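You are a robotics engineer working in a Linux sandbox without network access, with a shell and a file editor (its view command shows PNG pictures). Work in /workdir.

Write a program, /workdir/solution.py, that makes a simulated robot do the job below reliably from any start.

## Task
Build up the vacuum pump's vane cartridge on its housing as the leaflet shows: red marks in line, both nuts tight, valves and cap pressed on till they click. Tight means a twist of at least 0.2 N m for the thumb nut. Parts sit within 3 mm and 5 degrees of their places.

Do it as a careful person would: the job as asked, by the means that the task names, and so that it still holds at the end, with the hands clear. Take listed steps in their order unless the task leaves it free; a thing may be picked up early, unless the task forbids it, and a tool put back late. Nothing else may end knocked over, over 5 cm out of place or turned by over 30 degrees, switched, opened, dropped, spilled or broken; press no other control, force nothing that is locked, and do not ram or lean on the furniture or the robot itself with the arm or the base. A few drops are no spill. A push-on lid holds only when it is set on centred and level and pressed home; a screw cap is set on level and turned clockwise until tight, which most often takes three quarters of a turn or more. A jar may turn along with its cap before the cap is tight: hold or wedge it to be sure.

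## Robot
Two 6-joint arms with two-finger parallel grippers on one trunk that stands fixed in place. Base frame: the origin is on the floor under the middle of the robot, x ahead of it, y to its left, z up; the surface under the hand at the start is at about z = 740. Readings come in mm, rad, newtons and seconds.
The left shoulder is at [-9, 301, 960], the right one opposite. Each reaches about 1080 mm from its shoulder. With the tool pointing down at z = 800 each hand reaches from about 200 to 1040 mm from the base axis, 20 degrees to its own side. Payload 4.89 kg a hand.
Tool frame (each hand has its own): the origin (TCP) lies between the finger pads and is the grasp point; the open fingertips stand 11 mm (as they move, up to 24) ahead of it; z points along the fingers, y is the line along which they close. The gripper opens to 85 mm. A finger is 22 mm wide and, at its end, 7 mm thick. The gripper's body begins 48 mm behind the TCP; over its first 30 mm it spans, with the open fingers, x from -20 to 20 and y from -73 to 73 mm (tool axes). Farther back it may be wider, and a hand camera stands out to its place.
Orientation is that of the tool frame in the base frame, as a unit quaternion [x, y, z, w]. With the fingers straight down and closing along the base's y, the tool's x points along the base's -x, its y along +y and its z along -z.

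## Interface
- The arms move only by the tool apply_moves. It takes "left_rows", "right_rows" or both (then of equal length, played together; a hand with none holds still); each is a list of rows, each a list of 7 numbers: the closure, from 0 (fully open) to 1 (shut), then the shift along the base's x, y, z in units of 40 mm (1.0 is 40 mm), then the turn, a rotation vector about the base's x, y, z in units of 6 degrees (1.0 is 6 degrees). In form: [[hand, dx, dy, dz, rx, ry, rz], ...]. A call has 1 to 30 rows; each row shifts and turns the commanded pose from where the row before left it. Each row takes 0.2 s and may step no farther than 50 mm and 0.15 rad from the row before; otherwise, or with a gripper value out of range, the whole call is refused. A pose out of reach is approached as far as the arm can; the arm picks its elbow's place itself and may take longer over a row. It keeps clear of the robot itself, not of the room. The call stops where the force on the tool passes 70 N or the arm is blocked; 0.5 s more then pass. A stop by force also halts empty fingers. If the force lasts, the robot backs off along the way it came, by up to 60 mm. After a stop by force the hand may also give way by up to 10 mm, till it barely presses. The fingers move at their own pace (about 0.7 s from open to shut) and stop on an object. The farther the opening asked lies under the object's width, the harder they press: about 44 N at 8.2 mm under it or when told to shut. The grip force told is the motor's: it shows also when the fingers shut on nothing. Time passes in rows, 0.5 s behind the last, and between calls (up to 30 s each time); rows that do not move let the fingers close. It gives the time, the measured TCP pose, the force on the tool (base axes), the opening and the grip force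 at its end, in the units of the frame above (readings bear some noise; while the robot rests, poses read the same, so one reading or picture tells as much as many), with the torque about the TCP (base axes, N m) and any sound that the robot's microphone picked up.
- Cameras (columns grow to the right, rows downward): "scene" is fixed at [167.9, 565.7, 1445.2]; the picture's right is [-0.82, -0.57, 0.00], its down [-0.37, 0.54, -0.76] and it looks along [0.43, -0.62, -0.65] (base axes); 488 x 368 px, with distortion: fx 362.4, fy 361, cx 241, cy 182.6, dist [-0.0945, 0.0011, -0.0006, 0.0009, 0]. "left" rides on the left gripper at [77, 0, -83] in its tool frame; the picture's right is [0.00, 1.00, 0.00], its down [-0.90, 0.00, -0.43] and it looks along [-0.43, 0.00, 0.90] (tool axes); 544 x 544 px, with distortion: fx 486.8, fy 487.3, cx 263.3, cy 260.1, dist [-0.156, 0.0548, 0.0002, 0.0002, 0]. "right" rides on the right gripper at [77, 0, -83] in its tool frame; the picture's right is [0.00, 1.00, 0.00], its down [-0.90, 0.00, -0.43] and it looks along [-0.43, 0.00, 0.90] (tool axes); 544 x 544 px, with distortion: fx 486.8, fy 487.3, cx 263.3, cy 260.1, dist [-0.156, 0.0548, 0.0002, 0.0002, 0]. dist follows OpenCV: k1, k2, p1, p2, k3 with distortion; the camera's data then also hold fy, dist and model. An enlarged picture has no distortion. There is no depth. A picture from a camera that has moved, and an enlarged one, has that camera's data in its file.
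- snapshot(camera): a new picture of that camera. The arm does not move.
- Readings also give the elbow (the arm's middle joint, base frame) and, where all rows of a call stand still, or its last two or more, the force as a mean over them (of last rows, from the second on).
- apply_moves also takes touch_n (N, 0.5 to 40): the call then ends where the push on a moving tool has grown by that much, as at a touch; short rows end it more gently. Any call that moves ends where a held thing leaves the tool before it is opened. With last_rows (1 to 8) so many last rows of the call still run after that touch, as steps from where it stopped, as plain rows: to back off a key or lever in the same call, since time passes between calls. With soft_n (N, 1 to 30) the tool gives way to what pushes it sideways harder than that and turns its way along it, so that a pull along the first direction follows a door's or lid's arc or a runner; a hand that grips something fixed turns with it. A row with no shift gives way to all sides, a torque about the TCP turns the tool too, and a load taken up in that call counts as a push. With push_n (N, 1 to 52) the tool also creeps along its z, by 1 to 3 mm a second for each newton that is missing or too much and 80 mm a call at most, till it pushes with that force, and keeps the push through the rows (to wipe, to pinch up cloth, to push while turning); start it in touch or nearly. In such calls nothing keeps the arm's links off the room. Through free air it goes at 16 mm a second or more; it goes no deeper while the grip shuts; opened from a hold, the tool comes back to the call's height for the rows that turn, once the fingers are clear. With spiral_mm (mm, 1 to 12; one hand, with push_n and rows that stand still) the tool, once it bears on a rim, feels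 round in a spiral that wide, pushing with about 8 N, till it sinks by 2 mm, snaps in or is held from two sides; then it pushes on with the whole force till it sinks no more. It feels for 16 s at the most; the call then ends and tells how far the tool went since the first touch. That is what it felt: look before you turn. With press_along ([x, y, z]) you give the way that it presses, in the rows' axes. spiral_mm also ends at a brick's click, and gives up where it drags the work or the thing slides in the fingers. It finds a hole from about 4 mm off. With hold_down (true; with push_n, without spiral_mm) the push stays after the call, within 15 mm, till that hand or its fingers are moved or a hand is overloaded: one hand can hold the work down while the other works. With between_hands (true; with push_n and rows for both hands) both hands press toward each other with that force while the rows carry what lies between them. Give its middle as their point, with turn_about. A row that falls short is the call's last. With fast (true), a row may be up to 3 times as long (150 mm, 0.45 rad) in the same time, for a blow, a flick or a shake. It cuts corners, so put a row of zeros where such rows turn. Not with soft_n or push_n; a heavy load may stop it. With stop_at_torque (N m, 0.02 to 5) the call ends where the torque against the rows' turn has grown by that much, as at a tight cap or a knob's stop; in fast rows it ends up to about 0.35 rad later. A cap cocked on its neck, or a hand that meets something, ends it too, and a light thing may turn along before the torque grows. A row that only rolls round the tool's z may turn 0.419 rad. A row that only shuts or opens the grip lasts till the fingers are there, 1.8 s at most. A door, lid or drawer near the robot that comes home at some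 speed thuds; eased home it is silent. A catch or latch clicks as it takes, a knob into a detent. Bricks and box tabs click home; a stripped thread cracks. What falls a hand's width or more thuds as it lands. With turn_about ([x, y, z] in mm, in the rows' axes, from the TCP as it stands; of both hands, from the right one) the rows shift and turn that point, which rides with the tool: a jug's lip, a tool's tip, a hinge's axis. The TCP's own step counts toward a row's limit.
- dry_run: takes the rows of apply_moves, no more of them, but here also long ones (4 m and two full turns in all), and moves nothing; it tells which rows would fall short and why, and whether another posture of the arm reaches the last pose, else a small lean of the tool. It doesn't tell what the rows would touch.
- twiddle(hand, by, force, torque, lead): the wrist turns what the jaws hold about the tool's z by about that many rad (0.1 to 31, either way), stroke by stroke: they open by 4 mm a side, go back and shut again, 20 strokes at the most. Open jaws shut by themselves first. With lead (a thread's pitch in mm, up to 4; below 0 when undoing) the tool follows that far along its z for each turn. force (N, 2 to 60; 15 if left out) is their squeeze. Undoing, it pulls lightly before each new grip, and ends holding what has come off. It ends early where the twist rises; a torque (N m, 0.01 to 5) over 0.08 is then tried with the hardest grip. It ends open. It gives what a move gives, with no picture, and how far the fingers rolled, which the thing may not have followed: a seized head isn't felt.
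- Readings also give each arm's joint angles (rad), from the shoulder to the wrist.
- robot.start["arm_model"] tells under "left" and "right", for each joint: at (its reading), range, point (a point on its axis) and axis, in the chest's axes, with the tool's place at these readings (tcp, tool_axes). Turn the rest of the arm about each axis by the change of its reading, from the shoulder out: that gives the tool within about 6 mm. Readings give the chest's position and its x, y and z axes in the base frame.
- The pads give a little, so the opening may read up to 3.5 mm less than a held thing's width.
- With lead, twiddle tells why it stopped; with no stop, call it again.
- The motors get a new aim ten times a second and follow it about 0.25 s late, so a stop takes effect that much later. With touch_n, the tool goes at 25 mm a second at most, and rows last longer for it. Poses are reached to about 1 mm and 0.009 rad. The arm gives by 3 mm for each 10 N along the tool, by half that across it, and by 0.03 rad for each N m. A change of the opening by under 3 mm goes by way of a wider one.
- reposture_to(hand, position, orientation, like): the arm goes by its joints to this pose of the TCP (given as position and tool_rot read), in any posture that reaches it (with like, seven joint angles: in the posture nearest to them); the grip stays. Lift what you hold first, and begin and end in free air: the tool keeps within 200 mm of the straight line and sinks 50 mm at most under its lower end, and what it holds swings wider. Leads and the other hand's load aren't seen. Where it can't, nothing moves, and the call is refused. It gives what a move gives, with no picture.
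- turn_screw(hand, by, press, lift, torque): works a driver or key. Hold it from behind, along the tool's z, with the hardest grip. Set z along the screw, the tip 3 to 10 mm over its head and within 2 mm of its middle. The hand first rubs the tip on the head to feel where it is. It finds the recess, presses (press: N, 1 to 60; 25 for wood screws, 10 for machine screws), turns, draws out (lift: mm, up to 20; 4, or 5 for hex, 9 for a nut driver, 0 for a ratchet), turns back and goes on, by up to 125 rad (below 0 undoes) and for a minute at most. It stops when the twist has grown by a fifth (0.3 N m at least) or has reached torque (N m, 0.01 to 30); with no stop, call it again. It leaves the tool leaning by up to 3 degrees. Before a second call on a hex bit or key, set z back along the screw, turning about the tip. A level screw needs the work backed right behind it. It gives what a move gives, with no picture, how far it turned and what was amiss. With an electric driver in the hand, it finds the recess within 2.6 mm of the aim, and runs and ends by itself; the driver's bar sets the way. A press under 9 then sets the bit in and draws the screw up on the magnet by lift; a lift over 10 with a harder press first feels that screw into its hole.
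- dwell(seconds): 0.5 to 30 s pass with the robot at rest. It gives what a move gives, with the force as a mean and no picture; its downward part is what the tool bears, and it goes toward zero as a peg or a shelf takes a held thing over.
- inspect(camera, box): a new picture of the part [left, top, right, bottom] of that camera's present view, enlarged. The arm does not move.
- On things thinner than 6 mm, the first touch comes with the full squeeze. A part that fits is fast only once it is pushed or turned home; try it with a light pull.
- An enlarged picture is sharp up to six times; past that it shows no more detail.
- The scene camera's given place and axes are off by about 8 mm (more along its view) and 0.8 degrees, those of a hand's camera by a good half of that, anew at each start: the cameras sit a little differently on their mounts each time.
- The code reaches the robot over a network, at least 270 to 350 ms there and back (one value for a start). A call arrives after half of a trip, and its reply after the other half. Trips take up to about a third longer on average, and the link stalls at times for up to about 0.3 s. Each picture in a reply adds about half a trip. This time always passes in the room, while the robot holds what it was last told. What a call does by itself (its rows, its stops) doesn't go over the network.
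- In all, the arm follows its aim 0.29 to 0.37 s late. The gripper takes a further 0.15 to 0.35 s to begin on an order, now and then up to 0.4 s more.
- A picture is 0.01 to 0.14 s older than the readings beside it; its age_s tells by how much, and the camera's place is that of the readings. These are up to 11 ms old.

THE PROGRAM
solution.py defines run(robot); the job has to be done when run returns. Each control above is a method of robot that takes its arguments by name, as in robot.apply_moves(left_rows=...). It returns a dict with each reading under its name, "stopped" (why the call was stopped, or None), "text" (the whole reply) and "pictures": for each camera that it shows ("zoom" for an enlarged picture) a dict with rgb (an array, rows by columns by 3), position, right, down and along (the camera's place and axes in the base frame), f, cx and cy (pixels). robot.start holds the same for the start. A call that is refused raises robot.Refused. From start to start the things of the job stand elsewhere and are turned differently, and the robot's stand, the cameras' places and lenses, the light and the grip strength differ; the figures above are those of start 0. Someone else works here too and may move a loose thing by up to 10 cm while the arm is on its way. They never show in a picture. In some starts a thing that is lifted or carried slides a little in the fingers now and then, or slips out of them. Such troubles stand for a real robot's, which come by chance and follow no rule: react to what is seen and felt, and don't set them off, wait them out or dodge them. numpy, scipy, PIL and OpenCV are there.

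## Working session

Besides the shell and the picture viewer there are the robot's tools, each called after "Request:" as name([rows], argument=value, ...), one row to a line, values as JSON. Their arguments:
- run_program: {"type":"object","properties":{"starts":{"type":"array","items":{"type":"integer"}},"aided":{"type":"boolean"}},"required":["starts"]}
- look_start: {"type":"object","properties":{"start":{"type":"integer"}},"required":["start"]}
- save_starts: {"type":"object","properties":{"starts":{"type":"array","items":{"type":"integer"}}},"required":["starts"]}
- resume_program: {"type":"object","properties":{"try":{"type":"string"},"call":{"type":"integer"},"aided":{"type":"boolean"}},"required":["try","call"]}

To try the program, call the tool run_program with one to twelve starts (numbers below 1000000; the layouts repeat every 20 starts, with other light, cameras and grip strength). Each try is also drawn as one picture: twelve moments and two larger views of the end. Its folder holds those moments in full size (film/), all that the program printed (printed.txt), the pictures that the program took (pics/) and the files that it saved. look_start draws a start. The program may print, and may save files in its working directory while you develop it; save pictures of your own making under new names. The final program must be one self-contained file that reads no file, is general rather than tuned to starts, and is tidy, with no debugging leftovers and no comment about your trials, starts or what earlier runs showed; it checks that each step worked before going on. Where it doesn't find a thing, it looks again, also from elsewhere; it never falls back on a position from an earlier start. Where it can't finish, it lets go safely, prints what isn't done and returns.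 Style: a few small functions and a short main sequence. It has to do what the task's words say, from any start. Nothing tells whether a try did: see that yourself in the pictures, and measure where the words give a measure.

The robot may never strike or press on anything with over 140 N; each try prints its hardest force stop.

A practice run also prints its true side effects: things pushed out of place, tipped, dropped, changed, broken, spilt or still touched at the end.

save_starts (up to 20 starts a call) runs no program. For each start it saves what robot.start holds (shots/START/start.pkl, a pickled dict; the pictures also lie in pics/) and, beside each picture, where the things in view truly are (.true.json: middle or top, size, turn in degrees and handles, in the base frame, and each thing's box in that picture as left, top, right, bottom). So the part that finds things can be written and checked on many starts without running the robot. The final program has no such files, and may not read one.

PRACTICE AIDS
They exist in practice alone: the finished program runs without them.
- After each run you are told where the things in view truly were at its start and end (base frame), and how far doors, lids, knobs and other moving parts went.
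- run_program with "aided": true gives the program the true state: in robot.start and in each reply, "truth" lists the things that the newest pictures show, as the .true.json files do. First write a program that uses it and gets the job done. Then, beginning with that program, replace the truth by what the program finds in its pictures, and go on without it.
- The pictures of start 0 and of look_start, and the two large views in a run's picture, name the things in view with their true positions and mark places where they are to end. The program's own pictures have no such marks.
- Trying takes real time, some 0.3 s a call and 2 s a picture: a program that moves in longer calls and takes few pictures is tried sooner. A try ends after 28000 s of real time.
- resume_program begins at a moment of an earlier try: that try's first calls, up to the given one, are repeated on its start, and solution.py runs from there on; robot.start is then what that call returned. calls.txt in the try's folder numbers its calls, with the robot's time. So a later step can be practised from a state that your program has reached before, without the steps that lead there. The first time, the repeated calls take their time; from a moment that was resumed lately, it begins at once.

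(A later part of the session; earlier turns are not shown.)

```bash
cd /workdir && cat src/b_vision.py
```

```text
# ---------------------------------------------------------------- pictures

def lookup(image, pixels):
    """An image's values at rows of pixels."""
    if image.dtype == bool:
        return cv2.remap(image.view(np.uint8), np.float32(pixels), None, cv2.INTER_NEAREST)
    return cv2.remap(image, np.float32(pixels), None, cv2.INTER_LINEAR)


@lru_cache(maxsize=5)
def smoothed(view):
    return cv2.GaussianBlur(np.sqrt(view.rgb.astype(np.float32) + 2), (0, 0), 0.8)


@lru_cache(maxsize=3)
def edge_field(view):
    """The edges' direction as a doubled angle, of length near 1 on an edge."""
    dx, dy = (cv2.Sobel(smoothed(view), cv2.CV_32F, i, 1 - i, scale=1 / 8) for i in (1, 0))
    xx, yy, xy = (cv2.transform(first * second, np.ones((1, 3))) for first, second in ((dx, dx), (dy, dy), (dx, dy)))
    return np.dstack([xx - yy, 2 * xy]) / (xx + yy + 0.08)[..., None]


class View:
    """One picture of a hand camera, without distortion, placed by that camera's calibration."""

    def __init__(self, picture, camera):
        self.camera, self.rgb = camera, picture["rgb"]
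        self.given_f, self.centre = picture["f"], np.array([picture["cx"], picture["cy"]])
        if "dist" in picture:
            lens = np.array([[picture["f"], 0, picture["cx"]], [0, picture["fy"], picture["cy"]], [0, 0, 1]])
            pinhole = lens.copy()
            pinhole[1, 1] = picture["f"]
            self.rgb = cv2.undistort(self.rgb, lens, np.array(picture["dist"], float), None, pinhole)
        self.given = np.eye(4)
        self.given[:3, :3] = Rotation.from_matrix(
            np.array([picture["right"], picture["down"], picture["along"]]).T).as_matrix()
        self.given[:3, 3] = picture["position"]

    @property
    def pose(self):
        return nudged(self.given, -self.camera.offset) @ self.camera.error

    @property
    def tool(self):
        return nudged(self.given, -self.camera.offset) @ inverse(MOUNT)

    @property
    def f(self):
        return self.given_f * self.camera.scale

    def project(self, points):
        local = apply(inverse(self.pose), points)
        return local[..., :2] / local[..., 2:] * self.f + self.centre

    def on_plane(self, pixels, z):
        place = self.pose
        rays = np.c_[(pixels - self.centre) / self.f, np.ones(len(pixels))] @ place[:3, :3].T
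        return place[:3, 3] + rays * (z - place[2, 3]) / rays[:, 2:]

    def pixels_per_mm(self, point):
        return self.f / apply(inverse(self.pose), point)[2]

    def share(self, mask, points):
        """The share of these points that falls on the mask."""
        return lookup(mask, self.project(points)[None]).mean()

    @cached_property
    def clear(self):
        """The pixels that neither the border nor the open fingers cover."""
        mask = np.zeros(self.rgb.shape[:2], np.uint8)
        mask[3:-3, 3:-3] = 1
        for side in (-1, 1):
            finger = [(x, side * y, z) for x in (-15, 15) for y in (38, 65) for z in (-35, 15)]
            corners = self.project(apply(self.tool, finger)).astype(np.int32)
            cv2.fillConvexPoly(mask, cv2.convexHull(corners), 0)
        return mask > 0

    def lightness(self, pixels):
        return np.log(lookup(smoothed(self), pixels) ** 2 + 4).mean(-1)

    @cached_property
    def colours(self):
        """Masks of the parts' colours, judged against the bench's wood round about."""
        r, g, b = cv2.split(np.log(cv2.GaussianBlur(self.rgb.astype(np.float32), (0, 0), 0.7) + 6))
        tones = np.dstack([r - b, g - (r + b) / 2, (r + g + b) / 3])  # warmth, greenness, lightness
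        if self.camera.wood is None:
            seen = tones[self.clear]
            self.camera.wood = np.median(seen[seen[:, 0] > np.percentile(seen[:, 0], 40)], axis=0)
        alike = (abs(tones[..., :2] - self.camera.wood[:2]) < [0.15, 0.05]).all(axis=2) & self.clear
        wood = mean = np.median(tones[alike], axis=0) if alike.sum() > 2000 else self.camera.wood
        for limit, spread in ((0.22, 8), (0.15, 3)):
            weight = (abs(tones - wood) < [limit, 0.07, 3 * limit]).all(axis=2, keepdims=True) * np.float32(1)
            sums = cv2.resize(np.dstack([tones * weight, weight]), (68, 68), interpolation=cv2.INTER_AREA)
            sums = cv2.GaussianBlur(sums, (0, 0), spread) + np.float32(1e-3 * np.r_[mean, 1])
            wood = cv2.resize(sums[..., :3] / sums[..., 3:], tones.shape[1::-1])
        warm, green, light = cv2.split(tones - wood)
        masks = {"green": (green > 0.15) & (warm < -0.05) & (light < 0.25),
                 "brass": (green > 0.07) & ((warm > 0.15) | ((light > 0.25) & (warm > -0.2))),
                 "red": (green < -0.14) & (warm > -0.1), "brown": (abs(green - 0.22 * warm + 0.14) < 0.085) & (warm > 0.1),
                 "blue": (warm < -0.7) & (green < 0.1) & (light > -1.3),
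                 "steel": (warm < -0.2) & (warm > -0.75) & (abs(green) < 0.16) & (light > -1.1),
                 "black": (light < -0.5) & (abs(green) < 0.14) & (warm < 0.2) & (warm > -0.75),
                 "wood": (abs(warm) < 0.18) & (abs(green) < 0.07) & (light > -0.55)}
        masks = {name: mask & self.clear for name, mask in masks.items()}
        wide = cv2.morphologyEx(masks["wood"].astype(np.uint8), cv2.MORPH_OPEN, np.ones((5, 5)))
        _, labels, stats, _ = cv2.connectedComponentsWithStats(wide)
        masks["wood"] = (wide > 0) & (stats[labels, cv2.CC_STAT_AREA] > 3000)
        return masks


MOUNT = pose(77, 0, -83, pitch=-25.5) @ pose(yaw=90)


class Camera:
    """What is learnt about a hand camera: its true mount and focal length, and the wood's colour."""

    def __init__(self):
        self.error, self.scale, self.wood = np.eye(4), 1.0, None
        self.offset, self.offsets = np.zeros(3), []

    def view(self, picture, tool_position):
        view = View(picture, self)
        self.offsets.append((view.given @ inverse(MOUNT))[:3, 3] - tool_position)
        self.offset = np.median(self.offsets, axis=0)
        return view


# ---------------------------------------------------------------- fitting edge models

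def showing(edges, eye):
    """Which samples show from the eye, or from each of several eyes."""
    first, second, crease = (eye @ edges[:, k].T > (edges[:, 0] * edges[:, k]).sum(1) for k in (2, 3, 4))
    return (first ^ second) | crease


def measure(view, edges, reach):
    """Look across each showing sample for the picture's edge.

    Gives the points, how their pixels move across the edge as they move, the edges' distances
    in pixels and their weights."""
    place = view.pose
    edges = edges[showing(edges, place[:3, 3])]
    pixels = view.project(edges[:, 0])
    along = view.project(edges[:, 0] + 0.1 * edges[:, 1]) - pixels
    along /= np.linalg.norm(along, axis=1, keepdims=True)
    across = along[:, ::-1] * [-1, 1]
    steps = np.arange(-np.ceil(reach) - 1, np.ceil(reach) + 1.1, 0.5)
    profile = sum(lookup(smoothed(view), (pixels + k * along)[:, None] + across[:, None] * steps[:, None])
                  for k in (-1.2, 0, 1.2)) / 3
    slope, steps = np.linalg.norm(profile[:, 2:] - profile[:, :-2], axis=2), steps[1:-1]
    peaks = (slope[:, 1:-1] >= slope[:, :-2]) & (slope[:, 1:-1] >= slope[:, 2:])
    best = (peaks * np.sqrt(slope[:, 1:-1]) * np.exp(-(steps[1:-1] / reach) ** 2)).argmax(1)
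    rows = np.arange(len(best))
    before, peak, after = (slope[rows, best + k] for k in range(3))
    gaps = steps[best + 1] + np.clip(0.25 * (before - after) / np.minimum(before - 2 * peak + after, -1e-6), -1, 1)
    inside = ((pixels > reach + 2) & (pixels < len(view.rgb) - reach - 3)).all(1)
    weights = np.clip((peak - 0.1) / 0.3, 0, 1) * peaks[rows, best] * inside
    depth = (edges[:, 0] - place[:3, 3]) @ place[:3, 2]
    gradient = np.c_[across * view.f, -(across * (pixels - view.centre)).sum(1)] @ place[:3, :3].T
    return edges[:, 0], gradient / depth[:, None], gaps, weights


def solve(jacobian, gaps, weights, sigmas, done, spread):
    """A robust least-squares step; sigmas say how far each value may go from its first guess."""
    free = np.flatnonzero(sigmas)
    jacobian, stiffness, step = jacobian[:, free], np.asarray(sigmas, float)[free] ** -2, np.zeros(len(sigmas))
    for k in (3, 2, 1.5, 1, 1, 1):
        weighted = jacobian.T * (weights / (1 + ((gaps - jacobian @ step[free]) / (k * spread)) ** 2) ** 2)
        step[free] = np.linalg.solve(weighted @ jacobian + np.diag(stiffness), weighted @ gaps - stiffness * done[free])
    return step


def motion_jacobian(points, gradient, frame):
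    """How the samples' pixels move with a shift along, and a turn about, the frame's axes."""
    return np.c_[gradient @ frame[:3, :3], np.radians(np.cross(points - frame[:3, 3], gradient)) @ frame[:3, :3]]


def fit(views, kind, guess, sigmas, reach, axes=np.eye(4), pivot=(0, 0, 0)):
    """Fit a part's pose to pictures; its score is the share of the model that lies on edges."""
    found, done, frame = guess, np.zeros(6), axes.copy()
    scale = views[0].pixels_per_mm(guess[:3, 3])
    near = max(1.0, 0.25 * scale)
    for pixels in np.geomspace(max(reach * scale, 2 * near), 2 * near, 5):
        frame[:3, 3] = apply(found, pivot)
        points, gradient, gaps, weights = map(
            np.concatenate, zip(*[measure(view, moved(kind.edges, found), pixels) for view in views]))
        step = solve(motion_jacobian(points, gradient, frame), gaps, weights, sigmas, done, 0.4 * pixels)
        done += step
        found = nudged(frame, frame[:3, :3] @ step[:3], frame[:3, :3] @ step[3:]) @ inverse(frame) @ found
    hits = [weights * np.exp(-(gaps / near) ** 2)
            for _, _, gaps, weights in (measure(view, moved(kind.edges, found), 2 * near) for view in views)]
    return Part(kind, found, np.concatenate(hits).mean())


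def matches(view, field, edges, spots, turns):
    """How well a model's edges run along the picture's when it stands at each of some spots.

    It is turned the same way at all of them, or in its own way at each."""
    place = view.pose
    shown = showing(edges, ((place[:3, 3] - spots)[:, None] @ turns)[:, 0])
    edges, shown = edges[shown.any(0)], shown[:, shown.any(0)]
    points, tangents = (np.float32(place[:3, :3].T @ turns) @ np.float32(edges[:, k].T) for k in (0, 1))
    x, y, z = (points + np.float32(apply(inverse(place), spots))[..., None]).swapaxes(0, 1)
    x, y = x / z, y / z
    dx, dy = tangents[:, 0] - x * tangents[:, 2], tangents[:, 1] - y * tangents[:, 2]
    seen = lookup(field, np.dstack([v * float(view.f) + float(centre) for v, centre in zip((x, y), view.centre)]))
    match = (seen[..., 0] * (dy * dy - dx * dx) - seen[..., 1] * 2 * dx * dy) / (dx * dx + dy * dy + 1e-9)
    return (match * shown).sum(1) / shown.sum(1)


def blurred_edges(view, point, blur):
    """A picture's edge field, blurred by so many mm at a point."""
    return cv2.GaussianBlur(edge_field(view), (0, 0), max(0.6, blur * view.pixels_per_mm(point)))


def scan(view, edges, spots, yaws, step):
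    """Try a model at all spots and yaws; gives each spot's best score and yaw."""
    field = blurred_edges(view, spots.mean(0), 0.4 * step)
    scores = [np.concatenate([matches(view, field, edges, some, pose(yaw=yaw)[None, :3, :3])
                              for some in np.array_split(spots, len(spots) // 1000 + 1)]) for yaw in yaws]
    return np.max(scores, axis=0), np.asarray(yaws)[np.argmax(scores, axis=0)]


def guesses(view, kind, mask, z, limit):
    """The likeliest poses of a kind that stands at height z with its top on the mask."""
    a, b, r, height = kind.size
    step = np.clip(b / 7, 0.8, 3.5)
    scale = view.pixels_per_mm(view.on_plane(view.centre[None], z)[0])
    window, stride = int(max(3, 2 * b * scale)), max(1, int(step * scale))
    rows, columns = np.nonzero(cv2.blur(np.float32(mask), (window, window))[::stride, ::stride] > 0.27)
    if not 0 < len(rows) < 30000:
        return []
    spots = view.on_plane(np.c_[columns, rows] * stride, z + height) - height * UP
    edges, yaws = kind.edges, np.arange(0, 180, 12.0 if a < 20 else 4.0)
    if r == b:
        edges, yaws = prism(a, b, r, 0, height, 28), [0.0]
    elif b > 20:
        edges, yaws = rim(a, b, r, height, 36), np.arange(0, 180, 6.0)
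    scores, yaws = scan(view, edges, spots, yaws, step)
    found = []
    while len(found) < limit and scores.max() > 0.22:
        best = scores.argmax()
        found.append(pose(*spots[best], yaw=yaws[best]))
        scores[np.linalg.norm(spots - spots[best], axis=1) < max(b, 4)] = 0
    return found


def settle_guess(view, kind, guess):
    """Fit a kind that stands flat near a rough pose, trying each way round that it may stand."""
    starts = [guess]
    if kind.period == 360:
        starts.append(guess @ pose(yaw=180))
    elif kind.period and kind.size[2] == kind.size[1]:
        centre = fit([view], kind, guess, (3, 3, 0, 0, 0, 0), 2).pose[:3, 3]
        starts = [pose(*centre, yaw=scan(view, kind.edges, centre[None], np.arange(0, 180, 4.0), 1)[1][0])]
    sigmas = (3, 3, 0, 0, 0, 10 if kind.period else 0)
    reach = np.clip(kind.size[1] / 8, 1.2, 3)
    return max((fit([view], kind, start, sigmas, reach) for start in starts), key=lambda part: part.score)


def identify(view, family, guess):
    """Which of a family of look-alikes fits best where the first one was guessed."""
    top = view.project(apply(guess, family[0].height * UP))[None]
    starts = [view.on_plane(top, guess[2, 3] + kind.height)[0] - kind.height * UP for kind in family]
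    return max((settle_guess(view, kind, pose(*start, yaw=heading(guess))) for kind, start in zip(family, starts)),
               key=lambda part: part.score)


def fringe(view, part, margin):
    """Pixels at a margin in mm round a part's silhouette, one for each direction."""
    pixels = view.project(np.vstack([surround(part, 0, z, 64) for z in (0, part.size[3])]))
    directions = outline(1, 1, 1, 24)[1][:, :2]
    reach = pixels @ directions.T
    scale = view.pixels_per_mm(part.pose[:3, 3])
    weights = np.exp((reach - reach.max(0)) / (0.3 * scale))
    return ((weights / weights.sum(0)).T @ pixels + directions * margin * scale)[None]


def looks_right(view, part):
    """Whether a part is in full view, of its own colour and stands out from what is round it."""
    kind, colour = part.kind, view.colours[part.kind.colour]
    face = surround(part, -min(2.0, kind.size[1] * 0.6), kind.height - 0.5)
    if view.share(view.clear, surround(part, 0, kind.height)) < 0.85 or view.share(colour, face) < 0.5:
        return False
    if kind.colour == "steel":
        return True
    inside, outside = fringe(view, part, -1.2), fringe(view, part, 2.5)
    if lookup(colour, inside).mean() < (0.75 if kind.period else 0.5):
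        return False
    if kind.colour == "black":
        contrast = view.lightness(outside) - view.lightness(inside)
        return np.percentile(contrast, 15 if kind.period else 45) > 0.15
    return lookup(colour, outside).mean() < 0.4


def silhouettes(view, solids, floor, grow):
    mask = np.zeros(view.rgb.shape[:2], np.uint8)
    for solid in solids:
        count = int(24 + solid.size[0])
        points = np.vstack([surround(solid, grow, z, count) for z in (0, solid.size[3] + grow)])
        points[:, 2] = np.maximum(points[:, 2], floor)
        points = points[apply(inverse(view.pose), points)[:, 2] > 20]
        if len(points):
            cv2.fillConvexPoly(mask, cv2.convexHull(np.int32(view.project(points).round())), 1)
    return mask > 0


def detect(view, family, z, free, limit=5):
    """All parts of a family of look-alikes that stand at height z on the free pixels."""
    mask = view.colours[family[0].colour] & free
    found = [identify(view, family, guess) for guess in guesses(view, family[0], mask, z, limit)]
    return strongest([part for part in found if part.score > 0.42 and looks_right(view, part)
                      and view.share(free, np.vstack([surround(part, -1, z) for z in (1, part.size[3])])) > 0.6])


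def strongest(parts):
    kept = []
    for part in sorted(parts, key=lambda part: -part.score):
        if not any(overlap(part, other) for other in kept):
            kept.append(part)
    return kept


def refind(view, kind, guess, radius, turn=0.0):
    """Find a part again that stands within some way of a guess."""
    step = np.clip(kind.size[1] / 12, 0.7, 1.5)
    span = np.arange(-radius, radius + step, step)
    shifts = np.array([(x, y, 0) for x in span for y in span])
    edges = np.vstack([kind.edges, kind.all_round]) @ guess[:3, :3].T
    scores, yaws = scan(view, edges, guess[:3, 3] + shifts, np.arange(-turn, turn + 1, 2.0), step)
    best = np.argmax(scores - 0.08 * np.linalg.norm(shifts, axis=1) / radius)
    return fit([view], kind, nudged(guess, shifts[best], yaws[best] * UP), (3, 3, 0, 0, 0, 5 * bool(kind.period)), 1.5 * step)


def find_over(view, kind, seat, height):
    """Find a part by its top, at its seat or up to some height over it."""
    top = kind.above(kind.height - (9 if kind is DOWEL else 3))
    spots = seat[:3, 3] + np.outer(np.arange(-1, height, 0.5), UP)
    scores, _ = scan(view, top.edges, spots, [heading(seat)], 1)
    starts = [seat, pose(*spots[scores.argmax()], heading(seat))]
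    found = [fit([view], top, start, (0.6, 0.6, 2, 0, 0, 2 if kind.period else 0), 1.3) for start in starts]
    return found[1] if found[1].score > found[0].score + 0.1 else found[0]


def shows_colour(view, part):
    """Whether a part's place on the stack has the part's colour."""
    kind = part.kind
    if kind.name != SHORT_VANE.name:
        face = surround(part, -min(2.0, kind.size[1] * 0.6), kind.height - 0.3)
        return kind.colour == "steel" or view.share(view.colours[kind.colour], face) > 0.25
    # A black vane shows in its dark slot only by the still darker lines along its sides.
    across = np.array([[(x, y, kind.height) for y in np.linspace(-6, 6, 49)] for x in np.linspace(-2, 2, 9)])
    light = view.lightness(view.project(apply(part.pose, across)))
    say("slot", np.median(light.min(1)) - (np.median(light[:, [0, -1]]) + view.camera.wood[2]) / 2)
    return np.median(light.min(1)) < (np.median(light[:, [0, -1]]) + view.camera.wood[2]) / 2 - 1.65


def skin(kind, margin):
    """Points at a margin from the sides of a kind's body, in the kind's frame."""
    body = Part(kind, np.eye(4)).body
    heights = np.linspace(1, body.size[3] - 1, int(body.size[3] / 8) + 2).clip(body.kind.neck)
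    return np.vstack([surround(body, margin, z, 8) for z in heights])


def resting(kind, tries, ground):
    """Origins and turns of a kind that is let down on the ground at rows of x, y, yaw, pitch and roll."""
    turns = Rotation.from_euler("ZYX", tries[:, 2:], degrees=True).as_matrix()
    origins = tries[:, :3] * [1, 1, 0] - turns[..., 2] * kind.height / 2
    points = skin(kind, 0) @ turns.swapaxes(1, 2) + origins[:, None]
    origins[:, 2] += (ground(points) - points[..., 2]).max(1)
    return origins, turns


def evolve(views, evidence, kind, spot, radius, ground):
    """The likeliest pose near a spot of a kind that may lean, by a search that narrows round by round."""
    chance, length, tilts = np.random.default_rng(0), max(kind.size[0], 12), np.array([1, not kind.round])
    tries = np.c_[spot[:2] + chance.uniform(-radius, radius, (6000, 2)), chance.uniform(0, 360, 6000),
                  chance.normal(0, 16, (6000, 2)) * tilts * (chance.random((6000, 1)) < 0.6)]
    for spread in np.geomspace(3, 0.3, 12):
        origins, turns = resting(kind, tries, ground)
        inside = skin(kind, -1.3) @ turns.swapaxes(1, 2) + origins[:, None]
        scores = np.mean([lookup(signs, view.project(inside)).mean(1) for view, signs in zip(views, evidence)], axis=0)
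        best = np.argsort(-scores)[:500]
        scores = 0.15 * spread * scores[best] - 0.001 * np.hypot(*tries[best, 3:].T) + np.mean(
            [matches(view, blurred_edges(view, spot, 0.4 * spread), kind.all_round, origins[best], turns[best])
             for view in views], axis=0)
        best = best[np.argsort(-scores)[:50]]
        steps = chance.normal(0, spread, (550, 5)) * np.r_[0.6, 0.6, 50 / length, tilts * 70 / length]
        way = np.radians(np.tile(tries[best, 2], 11))
        steps[:, :2] += np.c_[np.cos(way), np.sin(way)] * chance.normal(0, spread * (length - 12) / 10, (550, 1))
        leader, tries = best[0], np.vstack([tries[best], np.tile(tries[best], (11, 1)) + steps])
        tries[:, 3:] = tries[:, 3:].clip(-48, 48)
    return pose(*origins[leader], *tries[0, 2:])


def polish(views, kind, guess, ground):
    """Fit a kind that may lean to several pictures; gives the part and how many edges it accounts for."""
    shape = replace(kind, edges=kind.all_round)
    part = fit(views, shape, guess, (1, 1, 1, 3 * (not kind.round), 3, 3), 1, guess, kind.height / 2 * UP)
    level = pose(*part.middle[:2], ground(part.middle[None, None])[0, 0], heading(part.pose))
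    if rise(part) < 1.5 and abs(level[2, 3] - part.pose[2, 3]) < 2.5:
        part = fit(views, shape, level, (1, 1, 0, 0, 0, 3), 1)
    scores = np.array([fit([view], shape, part.pose, (0.3, 0.3, 0.3, 0, 0, 0), 0.7).score for view in views])
    counts = [showing(shape.edges, apply(inverse(part.pose), view.pose[:3, 3])).sum() for view in views]
    return Part(kind, part.pose, np.sort(scores)[-2:].mean()), (scores - 0.3) @ counts


def find_fallen(views, evidence, kind, spot, radius, ground):
    """A part near a spot in whichever of its postures accounts for the most edges."""
    postures = [kind] * (kind is not DOWEL) + FALLEN.get(kind, [])
    found = [polish(views, each, evolve(views, evidence, each, spot, radius, ground), ground) for each in postures]
    say("postures", [(round(gain), round(float(p.score), 2), round(leaning(p.pose))) for p, gain in found])
    part = max(found, key=lambda entry: entry[1])[0]
    inside = apply(part.pose, skin(part.kind, -1.3))
    coloured = max(view.share(view.colours[kind.colour], inside) for view in views)
    unknown = max(view.share(signs > 0, inside) for view, signs in zip(views, evidence))
    say("colour", [round(float(view.share(view.colours[kind.colour], inside)), 2) for view in views], unknown)
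    if part.kind is kind and kind.size[0] > 15 and not part.tilted:
        part = settle_guess(views[len(views) // 2], kind, part.pose)
    return replace(part, score=(part.score + 0.25 * unknown - 0.05) * (coloured > 0.35))


def housings(view, bench):
    """What may be the housing: a steel plate of its pattern on a dark flange."""
    found = []
    dark = view.colours["black"] | view.colours["blue"]
    wide = cv2.morphologyEx(np.uint8(dark), cv2.MORPH_OPEN, np.ones((5, 5)))
    near = cv2.distanceTransform(1 - wide, cv2.DIST_L2, 3) < 40
    for guess in guesses(view, HOUSING, view.colours["steel"] & near, bench + HOUSING_HEIGHT, 4):
        part = max((fit([view], HOUSING, guess @ pose(yaw=yaw), (4, 4, 8, 0, 0, 10), 4) for yaw in (0, 180)),
                   key=lambda part: part.score)
        part.score *= view.share(dark, surround(part, 10, FLANGE_HEIGHT - HOUSING_HEIGHT)) ** 0.5
        found.append(part)
    return found


def calibrate(views, housing):
    """Fit one camera's mount and focal length, and the housing's pose, to views of the housing."""
    camera, done = views[0].camera, np.zeros(11)
    sigmas = np.array([15, 15, 25, 1.5, 1.5, 1.5, 0.6, 30, 30, 30, 10])

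    def sighted(view, depth):
        camera.error, camera.scale = pose(z=depth), 1.0
        return fit([view], HOUSING, refind(view, HOUSING, housing, 24, 2).pose, (5, 5, 8, 1, 1, 2), 3)

    depth = max((0, -12, 12, -24, 24), key=lambda depth: sighted(views[1], depth).score)
    seen = [sighted(view, depth).pose for view in views]
    for reach in (12, 8, 5, 4, 3, 3):
        blocks = []
        for view, own in zip(views, seen):
            points, gradient, gaps, weights = measure(view, moved(HOUSING.edges, own), reach)
            gaps += (gradient * (points - apply(housing @ inverse(own), points))).sum(1)
            depth = apply(inverse(view.pose), points)[:, 2]
            zoom = -0.01 * depth * (gradient @ view.pose[:3, 2])
            body = motion_jacobian(points, gradient, pose(*housing[:3, 3]))[:, [0, 1, 2, 5]]
            blocks.append((np.c_[-motion_jacobian(points, gradient, view.pose), zoom, body], gaps, weights))
        jacobian, gaps, weights = map(np.concatenate, zip(*blocks))
        step = solve(jacobian, gaps, weights * 0.2, sigmas, done, 0.35 * reach)
        done += step
        camera.error = camera.error @ nudged(np.eye(4), step[:3], step[3:6])
        camera.scale *= 1 + step[6] / 100
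        housing = nudged(housing, step[7:10], step[10] * UP)
        seen = [housing] * len(views)
    return fit(views, HOUSING, housing, np.zeros(6), 0)
```

```bash
cd /workdir && cat src/c_bench.py
```

```text
# ---------------------------------------------------------------- the bench

FAMILIES = [[SHORT_STATOR, TALL_STATOR, MIDDLE_PLATE, COVER], [TALL_ROTOR, SHORT_ROTOR],
            [NUT], [CAP], [SEAL], [VALVE], [TALL_VANE], [COLLAR], [SHORT_VANE]]
LEAFLET_HALF_WIDTH, LEAFLET_LENGTH, LEAFLET_LEAN = 209.0, 320.0, 60.0


def wood_at(views, points):
    """Which points of the bench any picture shows as bare wood."""
    return np.any([(lookup(view.colours["wood"], view.project(points)) > 0)
                   & (apply(inverse(view.pose), points)[..., 2] > 50) for view in views], axis=0)


def find_leaflet(views, floor):
    """The leaflet's foot: the edge of the wide gap in the wood behind the housing."""
    cells = np.dstack([*np.mgrid[-600:600:2.0, 0:400:2.0], np.zeros((600, 200))])
    wood = wood_at(views, apply(floor, cells))
    feet = np.mgrid[-220:220:3.0, 70:220:2.0].reshape(2, -1).T

    def bare(yaw, margin):
        half = LEAFLET_HALF_WIDTH + margin
        border = [(x, -margin, 0) for x in np.linspace(-200, 200, 40)]
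        border += [(side * half, y, 0) for side in (-1, 1) for y in range(10, 130, 10)]
        index = np.int32((feet[:, None] + apply(pose(yaw=yaw), border)[:, :2] + [600, 0]) / 2)
        return wood[index[..., 0], index[..., 1].clip(0, 199)].mean(1)

    yaws = np.arange(-15, 15.1, 1.0)
    scores = np.array([bare(yaw, 2) + bare(yaw, 7) - bare(yaw, -2) - bare(yaw, -7) for yaw in yaws])
    turn, foot = np.unravel_index(scores.argmax(), scores.shape)
    paper = floor @ pose(*feet[foot], yaw=yaws[turn], roll=LEAFLET_LEAN)
    return Solid(paper @ pose(0, LEAFLET_LENGTH / 2, -200), (LEAFLET_HALF_WIDTH, LEAFLET_LENGTH / 2, 0.5, 200))


def find_walls(views, z):
    """The walls stand where the wood ends, ahead of the robot and to its right."""
    cells = np.dstack([*np.mgrid[200:1400:4.0, -900:600:4.0], np.full((300, 375), z)])
    wood = wood_at(views, cells)
    back, right = cells[wood.sum(1) > 25, 0, 0].max(), cells[0, wood.sum(0) > 25, 1].min()
    return [Solid(pose(back + 100, 0, z), (100, 2000, 1, 2000)), Solid(pose(0, right - 100, z), (2000, 100, 1, 2000))]


class Bench:
    """What is known of the bench: its fixtures, the loose parts, other things and what is built."""

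    def __init__(self, housing, views):
        self.housing, self.z = housing, housing[2, 3] - HOUSING_HEIGHT
        self.floor = housing @ pose(z=-HOUSING_HEIGHT)
        self.flange = Solid(self.floor, (64, 44, 3, FLANGE_HEIGHT))
        self.leaflet, self.walls = find_leaflet(views, self.floor), find_walls(views, self.z)
        self.rack = self.find_rack(views)
        self.built = [Solid(self.floor, (*PLATE, HOUSING_HEIGHT))]
        self.rotor = np.eye(4)  # how the top rotor sits in the housing's frame
        self.parts, self.clutter = self.pins(), []
        self.upset = set()      # the kinds that may have fallen over
        self.doubts, self.bumps = [], []  # sightings that did not hold, and what the fingers have met

    def find_rack(self, views):
        racks = []
        for view in sorted(views, key=lambda view: -view.colours["steel"][:360].sum()):
            racks = strongest(racks + detect(view, [RACK], self.z, self.open_pixels(view, [self.leaflet])))
            if racks and racks[0].score > 0.7:
                break
        if not racks:
            raise Trouble("the rack is not in sight")
        return racks[0]

    def pins(self):
        return [Part(DOWEL, self.rack.pose @ pose(x, y, SLEEVE_TOP - SLEEVE_DEPTH), 1.0, SLEEVE_DEPTH) for x, y in SLEEVES]

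    def parts_of(self, kind):
        return [part for part in self.parts if part.kind.upright is kind]

    def top(self):
        """The topmost plate of the stack."""
        return [solid for solid in self.built if solid.size[:3] == PLATE][-1]

    def add(self, part):
        self.built.append(part)
        if part.kind is COVER:
            self.built += [post(part.pose, 0, 0, 8.6, 17), *[post(part.pose, x, y, 3, 18.3) for x, y in NIPPLES]]

    def fixtures(self):
        """All that stands fast but the flange and the walls."""
        floor, rack = self.floor, self.rack.pose
        return [self.leaflet, self.rack, Solid(rack, (97, 11, 1, 6)), *[post(rack, x, y, 7, SLEEVE_TOP) for x, y in SLEEVES],
                Solid(self.housing, (5.1, 3.5, 1, SHAFT_TOP)), *[post(self.housing, x, y, 3, STUD_TOP) for x, y in STUDS],
                *[post(floor, x, y, 5.5, FLANGE_HEIGHT + 5) for x in (-56, 56) for y in (-36, 36)], *self.built]

    def obstacles(self, but=None):
        loose = [thing for thing in self.parts + self.clutter if but is None or not overlap(thing, but)]
        return [*self.fixtures(), self.flange, *self.walls, *loose, *self.bumps]

    def around(self, part):
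        """What the hand has to keep clear of as it takes a part."""
        if part.tilted:
            return [*self.obstacles(but=part), Solid(raised(self.floor, -1), (2000, 2000, 1, 0))]
        return standing_out(self.obstacles(but=part), part.pose[2, 3] + part.sunk)

    def free_spots(self, kind, but=None):
        """The most open spot in front of the housing on each side, in the housing's frame."""
        solids, best = self.obstacles(but), []
        for side in (1, -1):
            spots = np.array([(side * x, y, 0) for x in range(0, 250, 15) for y in range(-300, -90, 15)], float)
            room = np.min([distance_outside(solid.size, apply(inverse(solid.pose) @ self.floor, spots))
                           for solid in solids], axis=0) - kind.size[0]
            worths = np.minimum(room, 70) - 0.03 * np.linalg.norm(spots, axis=1)
            best.append((worths.max(), *spots[worths.argmax(), :2]))
        return [(x, y) for _, x, y in sorted(best, reverse=True)]

    def open_pixels(self, view, solids):
        """The pixels near bare wood that these solids do not cover."""
        reach = 45 * view.pixels_per_mm(view.on_plane(view.centre[None], self.z)[0])
        near = cv2.distanceTransform(np.uint8(~view.colours["wood"]), cv2.DIST_L2, 3) < reach
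        return near & view.clear & ~silhouettes(view, solids + self.walls, self.z, 2)

    def in_view(self, view, thing):
        return (apply(inverse(view.pose), thing.pose[:3, 3])[2] > 50
                and view.share(view.clear, surround(thing, 0, min(thing.size[3], 24))) > 0.9)

    def visible(self, part, tool):
        """The share of a part that the camera sees past other things from a tool pose."""
        points = np.vstack([surround(part, -1, z, 8) for z in (part.sunk + 2, part.size[3])])
        rays = points + np.linspace(0.02, 1, 40)[:, None, None] * ((tool @ MOUNT)[:3, 3] - points)
        room = np.min([distance_from(solid, rays).min(0) for solid in self.obstacles(but=part)], axis=0)
        local = apply(inverse(tool @ MOUNT), points)
        return np.mean((room > 0) & (abs(local[:, :2]).max(1) < 0.5 * local[:, 2]))

    def doubted(self, kind, spot):
        """Whether a close look has twice failed to show a kind at a spot."""
        return sum(other is kind.upright and np.linalg.norm((at - spot)[:2]) < 12 for other, at in self.doubts) > 1

    def forget(self, part, doubt=False):
        self.parts = [other for other in self.parts if other is not part]
        self.doubts += [(part.kind.upright, part.middle)] * doubt

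    def keep(self, found):
        found = [part for part in found if not self.doubted(part.kind, part.middle)]
        self.parts = strongest(found + [part for part in self.parts if part.score > 0.25])

    def observe(self, view, wanted):
        """Bring the loose things up to date with one picture."""
        perched = [part for part in self.parts if part.pose[2, 3] > self.z + 5]
        free = self.open_pixels(view, [*self.fixtures(), self.flange, *perched])
        for part in self.parts:
            if self.in_view(view, part) and view.share(free, surround(part, -1, part.size[3])) > 0.8:
                part.score *= 0.85 * (view.share(view.colours["wood"], surround(part, -1, part.size[3])) < 0.5)
        found = []
        for family in FAMILIES:
            kinds = [kind for kind in family if kind in wanted]
            new = detect(view, kinds, self.z, free) if kinds else []
            if family[0].colour != "black":
                free &= ~silhouettes(view, new, self.z, 1.5)
            found += [part for part in new if not any(overlap(part, solid) for solid in (self.flange, self.rack))]
        self.keep(found + self.racked_vanes(view) * (TALL_VANE in wanted))
        self.note_clutter(view, free)

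    def racked_vanes(self, view):
        slots = [Part(TALL_VANE, self.rack.pose @ pose(x, y, RACK_HEIGHT - SLOT_DEPTH), 0.9, SLOT_DEPTH) for x, y in SLOTS]
        return [vane for vane in slots if self.in_view(view, vane)
                and view.share(view.colours["brown"], np.vstack([surround(vane, -1.5, z) for z in (12, 21)])) > 0.2]

    def racked_pins(self, view):
        return [pin for pin in self.pins() if refind(view, DOWEL.above(48), pin.pose, 3).score > 0.42]

    def note_clutter(self, view, free):
        """Keep as an obstacle whatever else lies on the wood."""
        scale = view.pixels_per_mm(view.on_plane(view.centre[None], self.z)[0])
        rest = free & ~view.colours["wood"] & ~silhouettes(view, [*self.fixtures(), self.flange, *self.parts], self.z, 5)
        rest = cv2.morphologyEx(np.uint8(rest), cv2.MORPH_OPEN, np.ones((int(3 * scale) + 1,) * 2))
        self.clutter = [thing for thing in self.clutter if not self.in_view(view, thing)]
        for contour in cv2.findContours(rest, cv2.RETR_EXTERNAL, cv2.CHAIN_APPROX_SIMPLE)[0]:
            (x, y), (length, width), yaw = cv2.minAreaRect(np.float32(view.on_plane(contour[:, 0], self.z)[:, :2]))
            thing = Solid(pose(x, y, self.z, yaw), (length / 2, width / 2, 1, min(60, 1.5 * min(length, width))))
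            if (max(length, width) < 120 and x > self.housing[0, 3] - 430
                    and view.share(view.colours["wood"], surround(thing, 4, 0)) > 0.6):
                self.clutter.append(thing)

    def evidence(self, view, kind, but=None):
        """Where a picture speaks for a lost part (1) or against it (-1), and where it can't tell (0)."""
        loose = [part for part in self.parts if part is not but and part.score > 0.6]
        fixed = [*self.fixtures(), self.flange]
        red_marks = post(self.floor, 0, -PLATE[1], 7, top_of(self.top()) - self.z)
        alike = [self.leaflet, *self.walls, *loose, red_marks, *[part for part in self.built if part.size[:3] != PLATE]]
        alike += {"steel": fixed, "black": fixed, "blue": [self.flange, self.built[0]]}.get(kind.colour, [])
        shows = cv2.morphologyEx(np.uint8(view.colours[kind.colour]), cv2.MORPH_CLOSE, np.ones((5, 5))) > 0
        bare = view.colours["wood"] & ~silhouettes(view, fixed + loose, self.z, 1)
        return np.float32(np.where(shows & ~silhouettes(view, alike, self.z, 2), 1, -1 * bare))

    def clues(self, view, kind):
        """The spots where a picture shows a patch of a part's colour that nothing known accounts for."""
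        patches = cv2.morphologyEx(np.uint8(self.evidence(view, kind) > 0), cv2.MORPH_OPEN, np.ones((3, 3)))
        _, _, stats, pixels = cv2.connectedComponentsWithStats(patches)
        supports, found = [self.flange, self.rack, self.top()], []
        for area, pixel in zip(stats[1:, cv2.CC_STAT_AREA], pixels[1:]):
            ray = view.on_plane(np.tile(pixel, (24, 1)), self.z + np.arange(120, 0, -5)[:, None])
            hits = np.min([distance_from(support, ray - 5 * UP) for support in supports], axis=0) < 0
            spot = ray[hits.argmax() if hits.any() else -1]
            share = area / view.pixels_per_mm(spot) ** 2 / (2 * kind.size[0] * kind.height)
            if 0.1 < share < 6 and spot[1] < 380 and spot[0] > self.housing[0, 3] - 440 and not self.doubted(kind, spot):
                found.append((abs(np.log(share)), spot))
        return [spot for _, spot in sorted(found, key=lambda entry: entry[0])[:4]]

    def ground(self, spot, but=None):
        """A function that gives the height of the bench, or of what stands on it, under points near a spot."""
        corner = spot[:2] - 150
        cells = np.dstack([*np.mgrid[:300, :300][::-1], np.zeros((300, 300))]) + [*corner, 0]
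        heights = np.full((300, 300), self.z, np.float32)
        for solid in [*self.fixtures(), self.flange, *self.parts]:
            if solid is not but and rise(solid) < 1 and distance_from(solid, spot) < 150:
                covered = distance_outside(solid.size, apply(inverse(solid.pose), cells)) < -1.5
                heights[covered] = heights[covered].clip(top_of(solid))
        return lambda points: cv2.remap(heights, np.float32(points[..., :2] - corner), None, cv2.INTER_NEAREST,
                                        borderMode=cv2.BORDER_REPLICATE)

    def make_out(self, views, kind, spot, radius, but=None):
        """The best match for a part near a spot, however it may lie there."""
        evidence = [self.evidence(view, kind, but) for view in views]
        return find_fallen(views, evidence, kind, spot, radius, self.ground(spot, but))

    def search_top(self, view, support, kinds):
        """Look for small parts that rest on the flange, the rack or the stack."""
        z = top_of(support)
        layer = Solid(raised(support.pose, support.size[3]), (*support.size[:3], 16))
        free = view.clear & silhouettes(view, [layer], z, 6) & ~silhouettes(view, standing_out(self.fixtures(), z), z, 0)
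        self.keep([part for kind in kinds if kind.size[1] < 20 for part in detect(view, [kind], z, free, 12)
                   if part.score > 0.56 and distance_from(support, raised(part.pose, -9)[:3, 3]) < -1.5])

    def watch_rotor(self, view, housing):
        """Note how the top rotor sits, as long as it is in sight."""
        rotors = [part for part in self.built if isinstance(part, Part) and part.kind in (TALL_ROTOR, SHORT_ROTOR)]
        if rotors and top_of(rotors[-1]) > top_of(self.top()) - 2:
            seat = housing @ inverse(self.housing) @ rotors[-1].pose
            seen = fit([view], rotors[-1].kind.above(12), seat, (0.4, 0.4, 0, 0, 0, 4), 1.5)
            self.rotor = inverse(seat) @ seen.pose if seen.score > 0.4 else np.eye(4)
```

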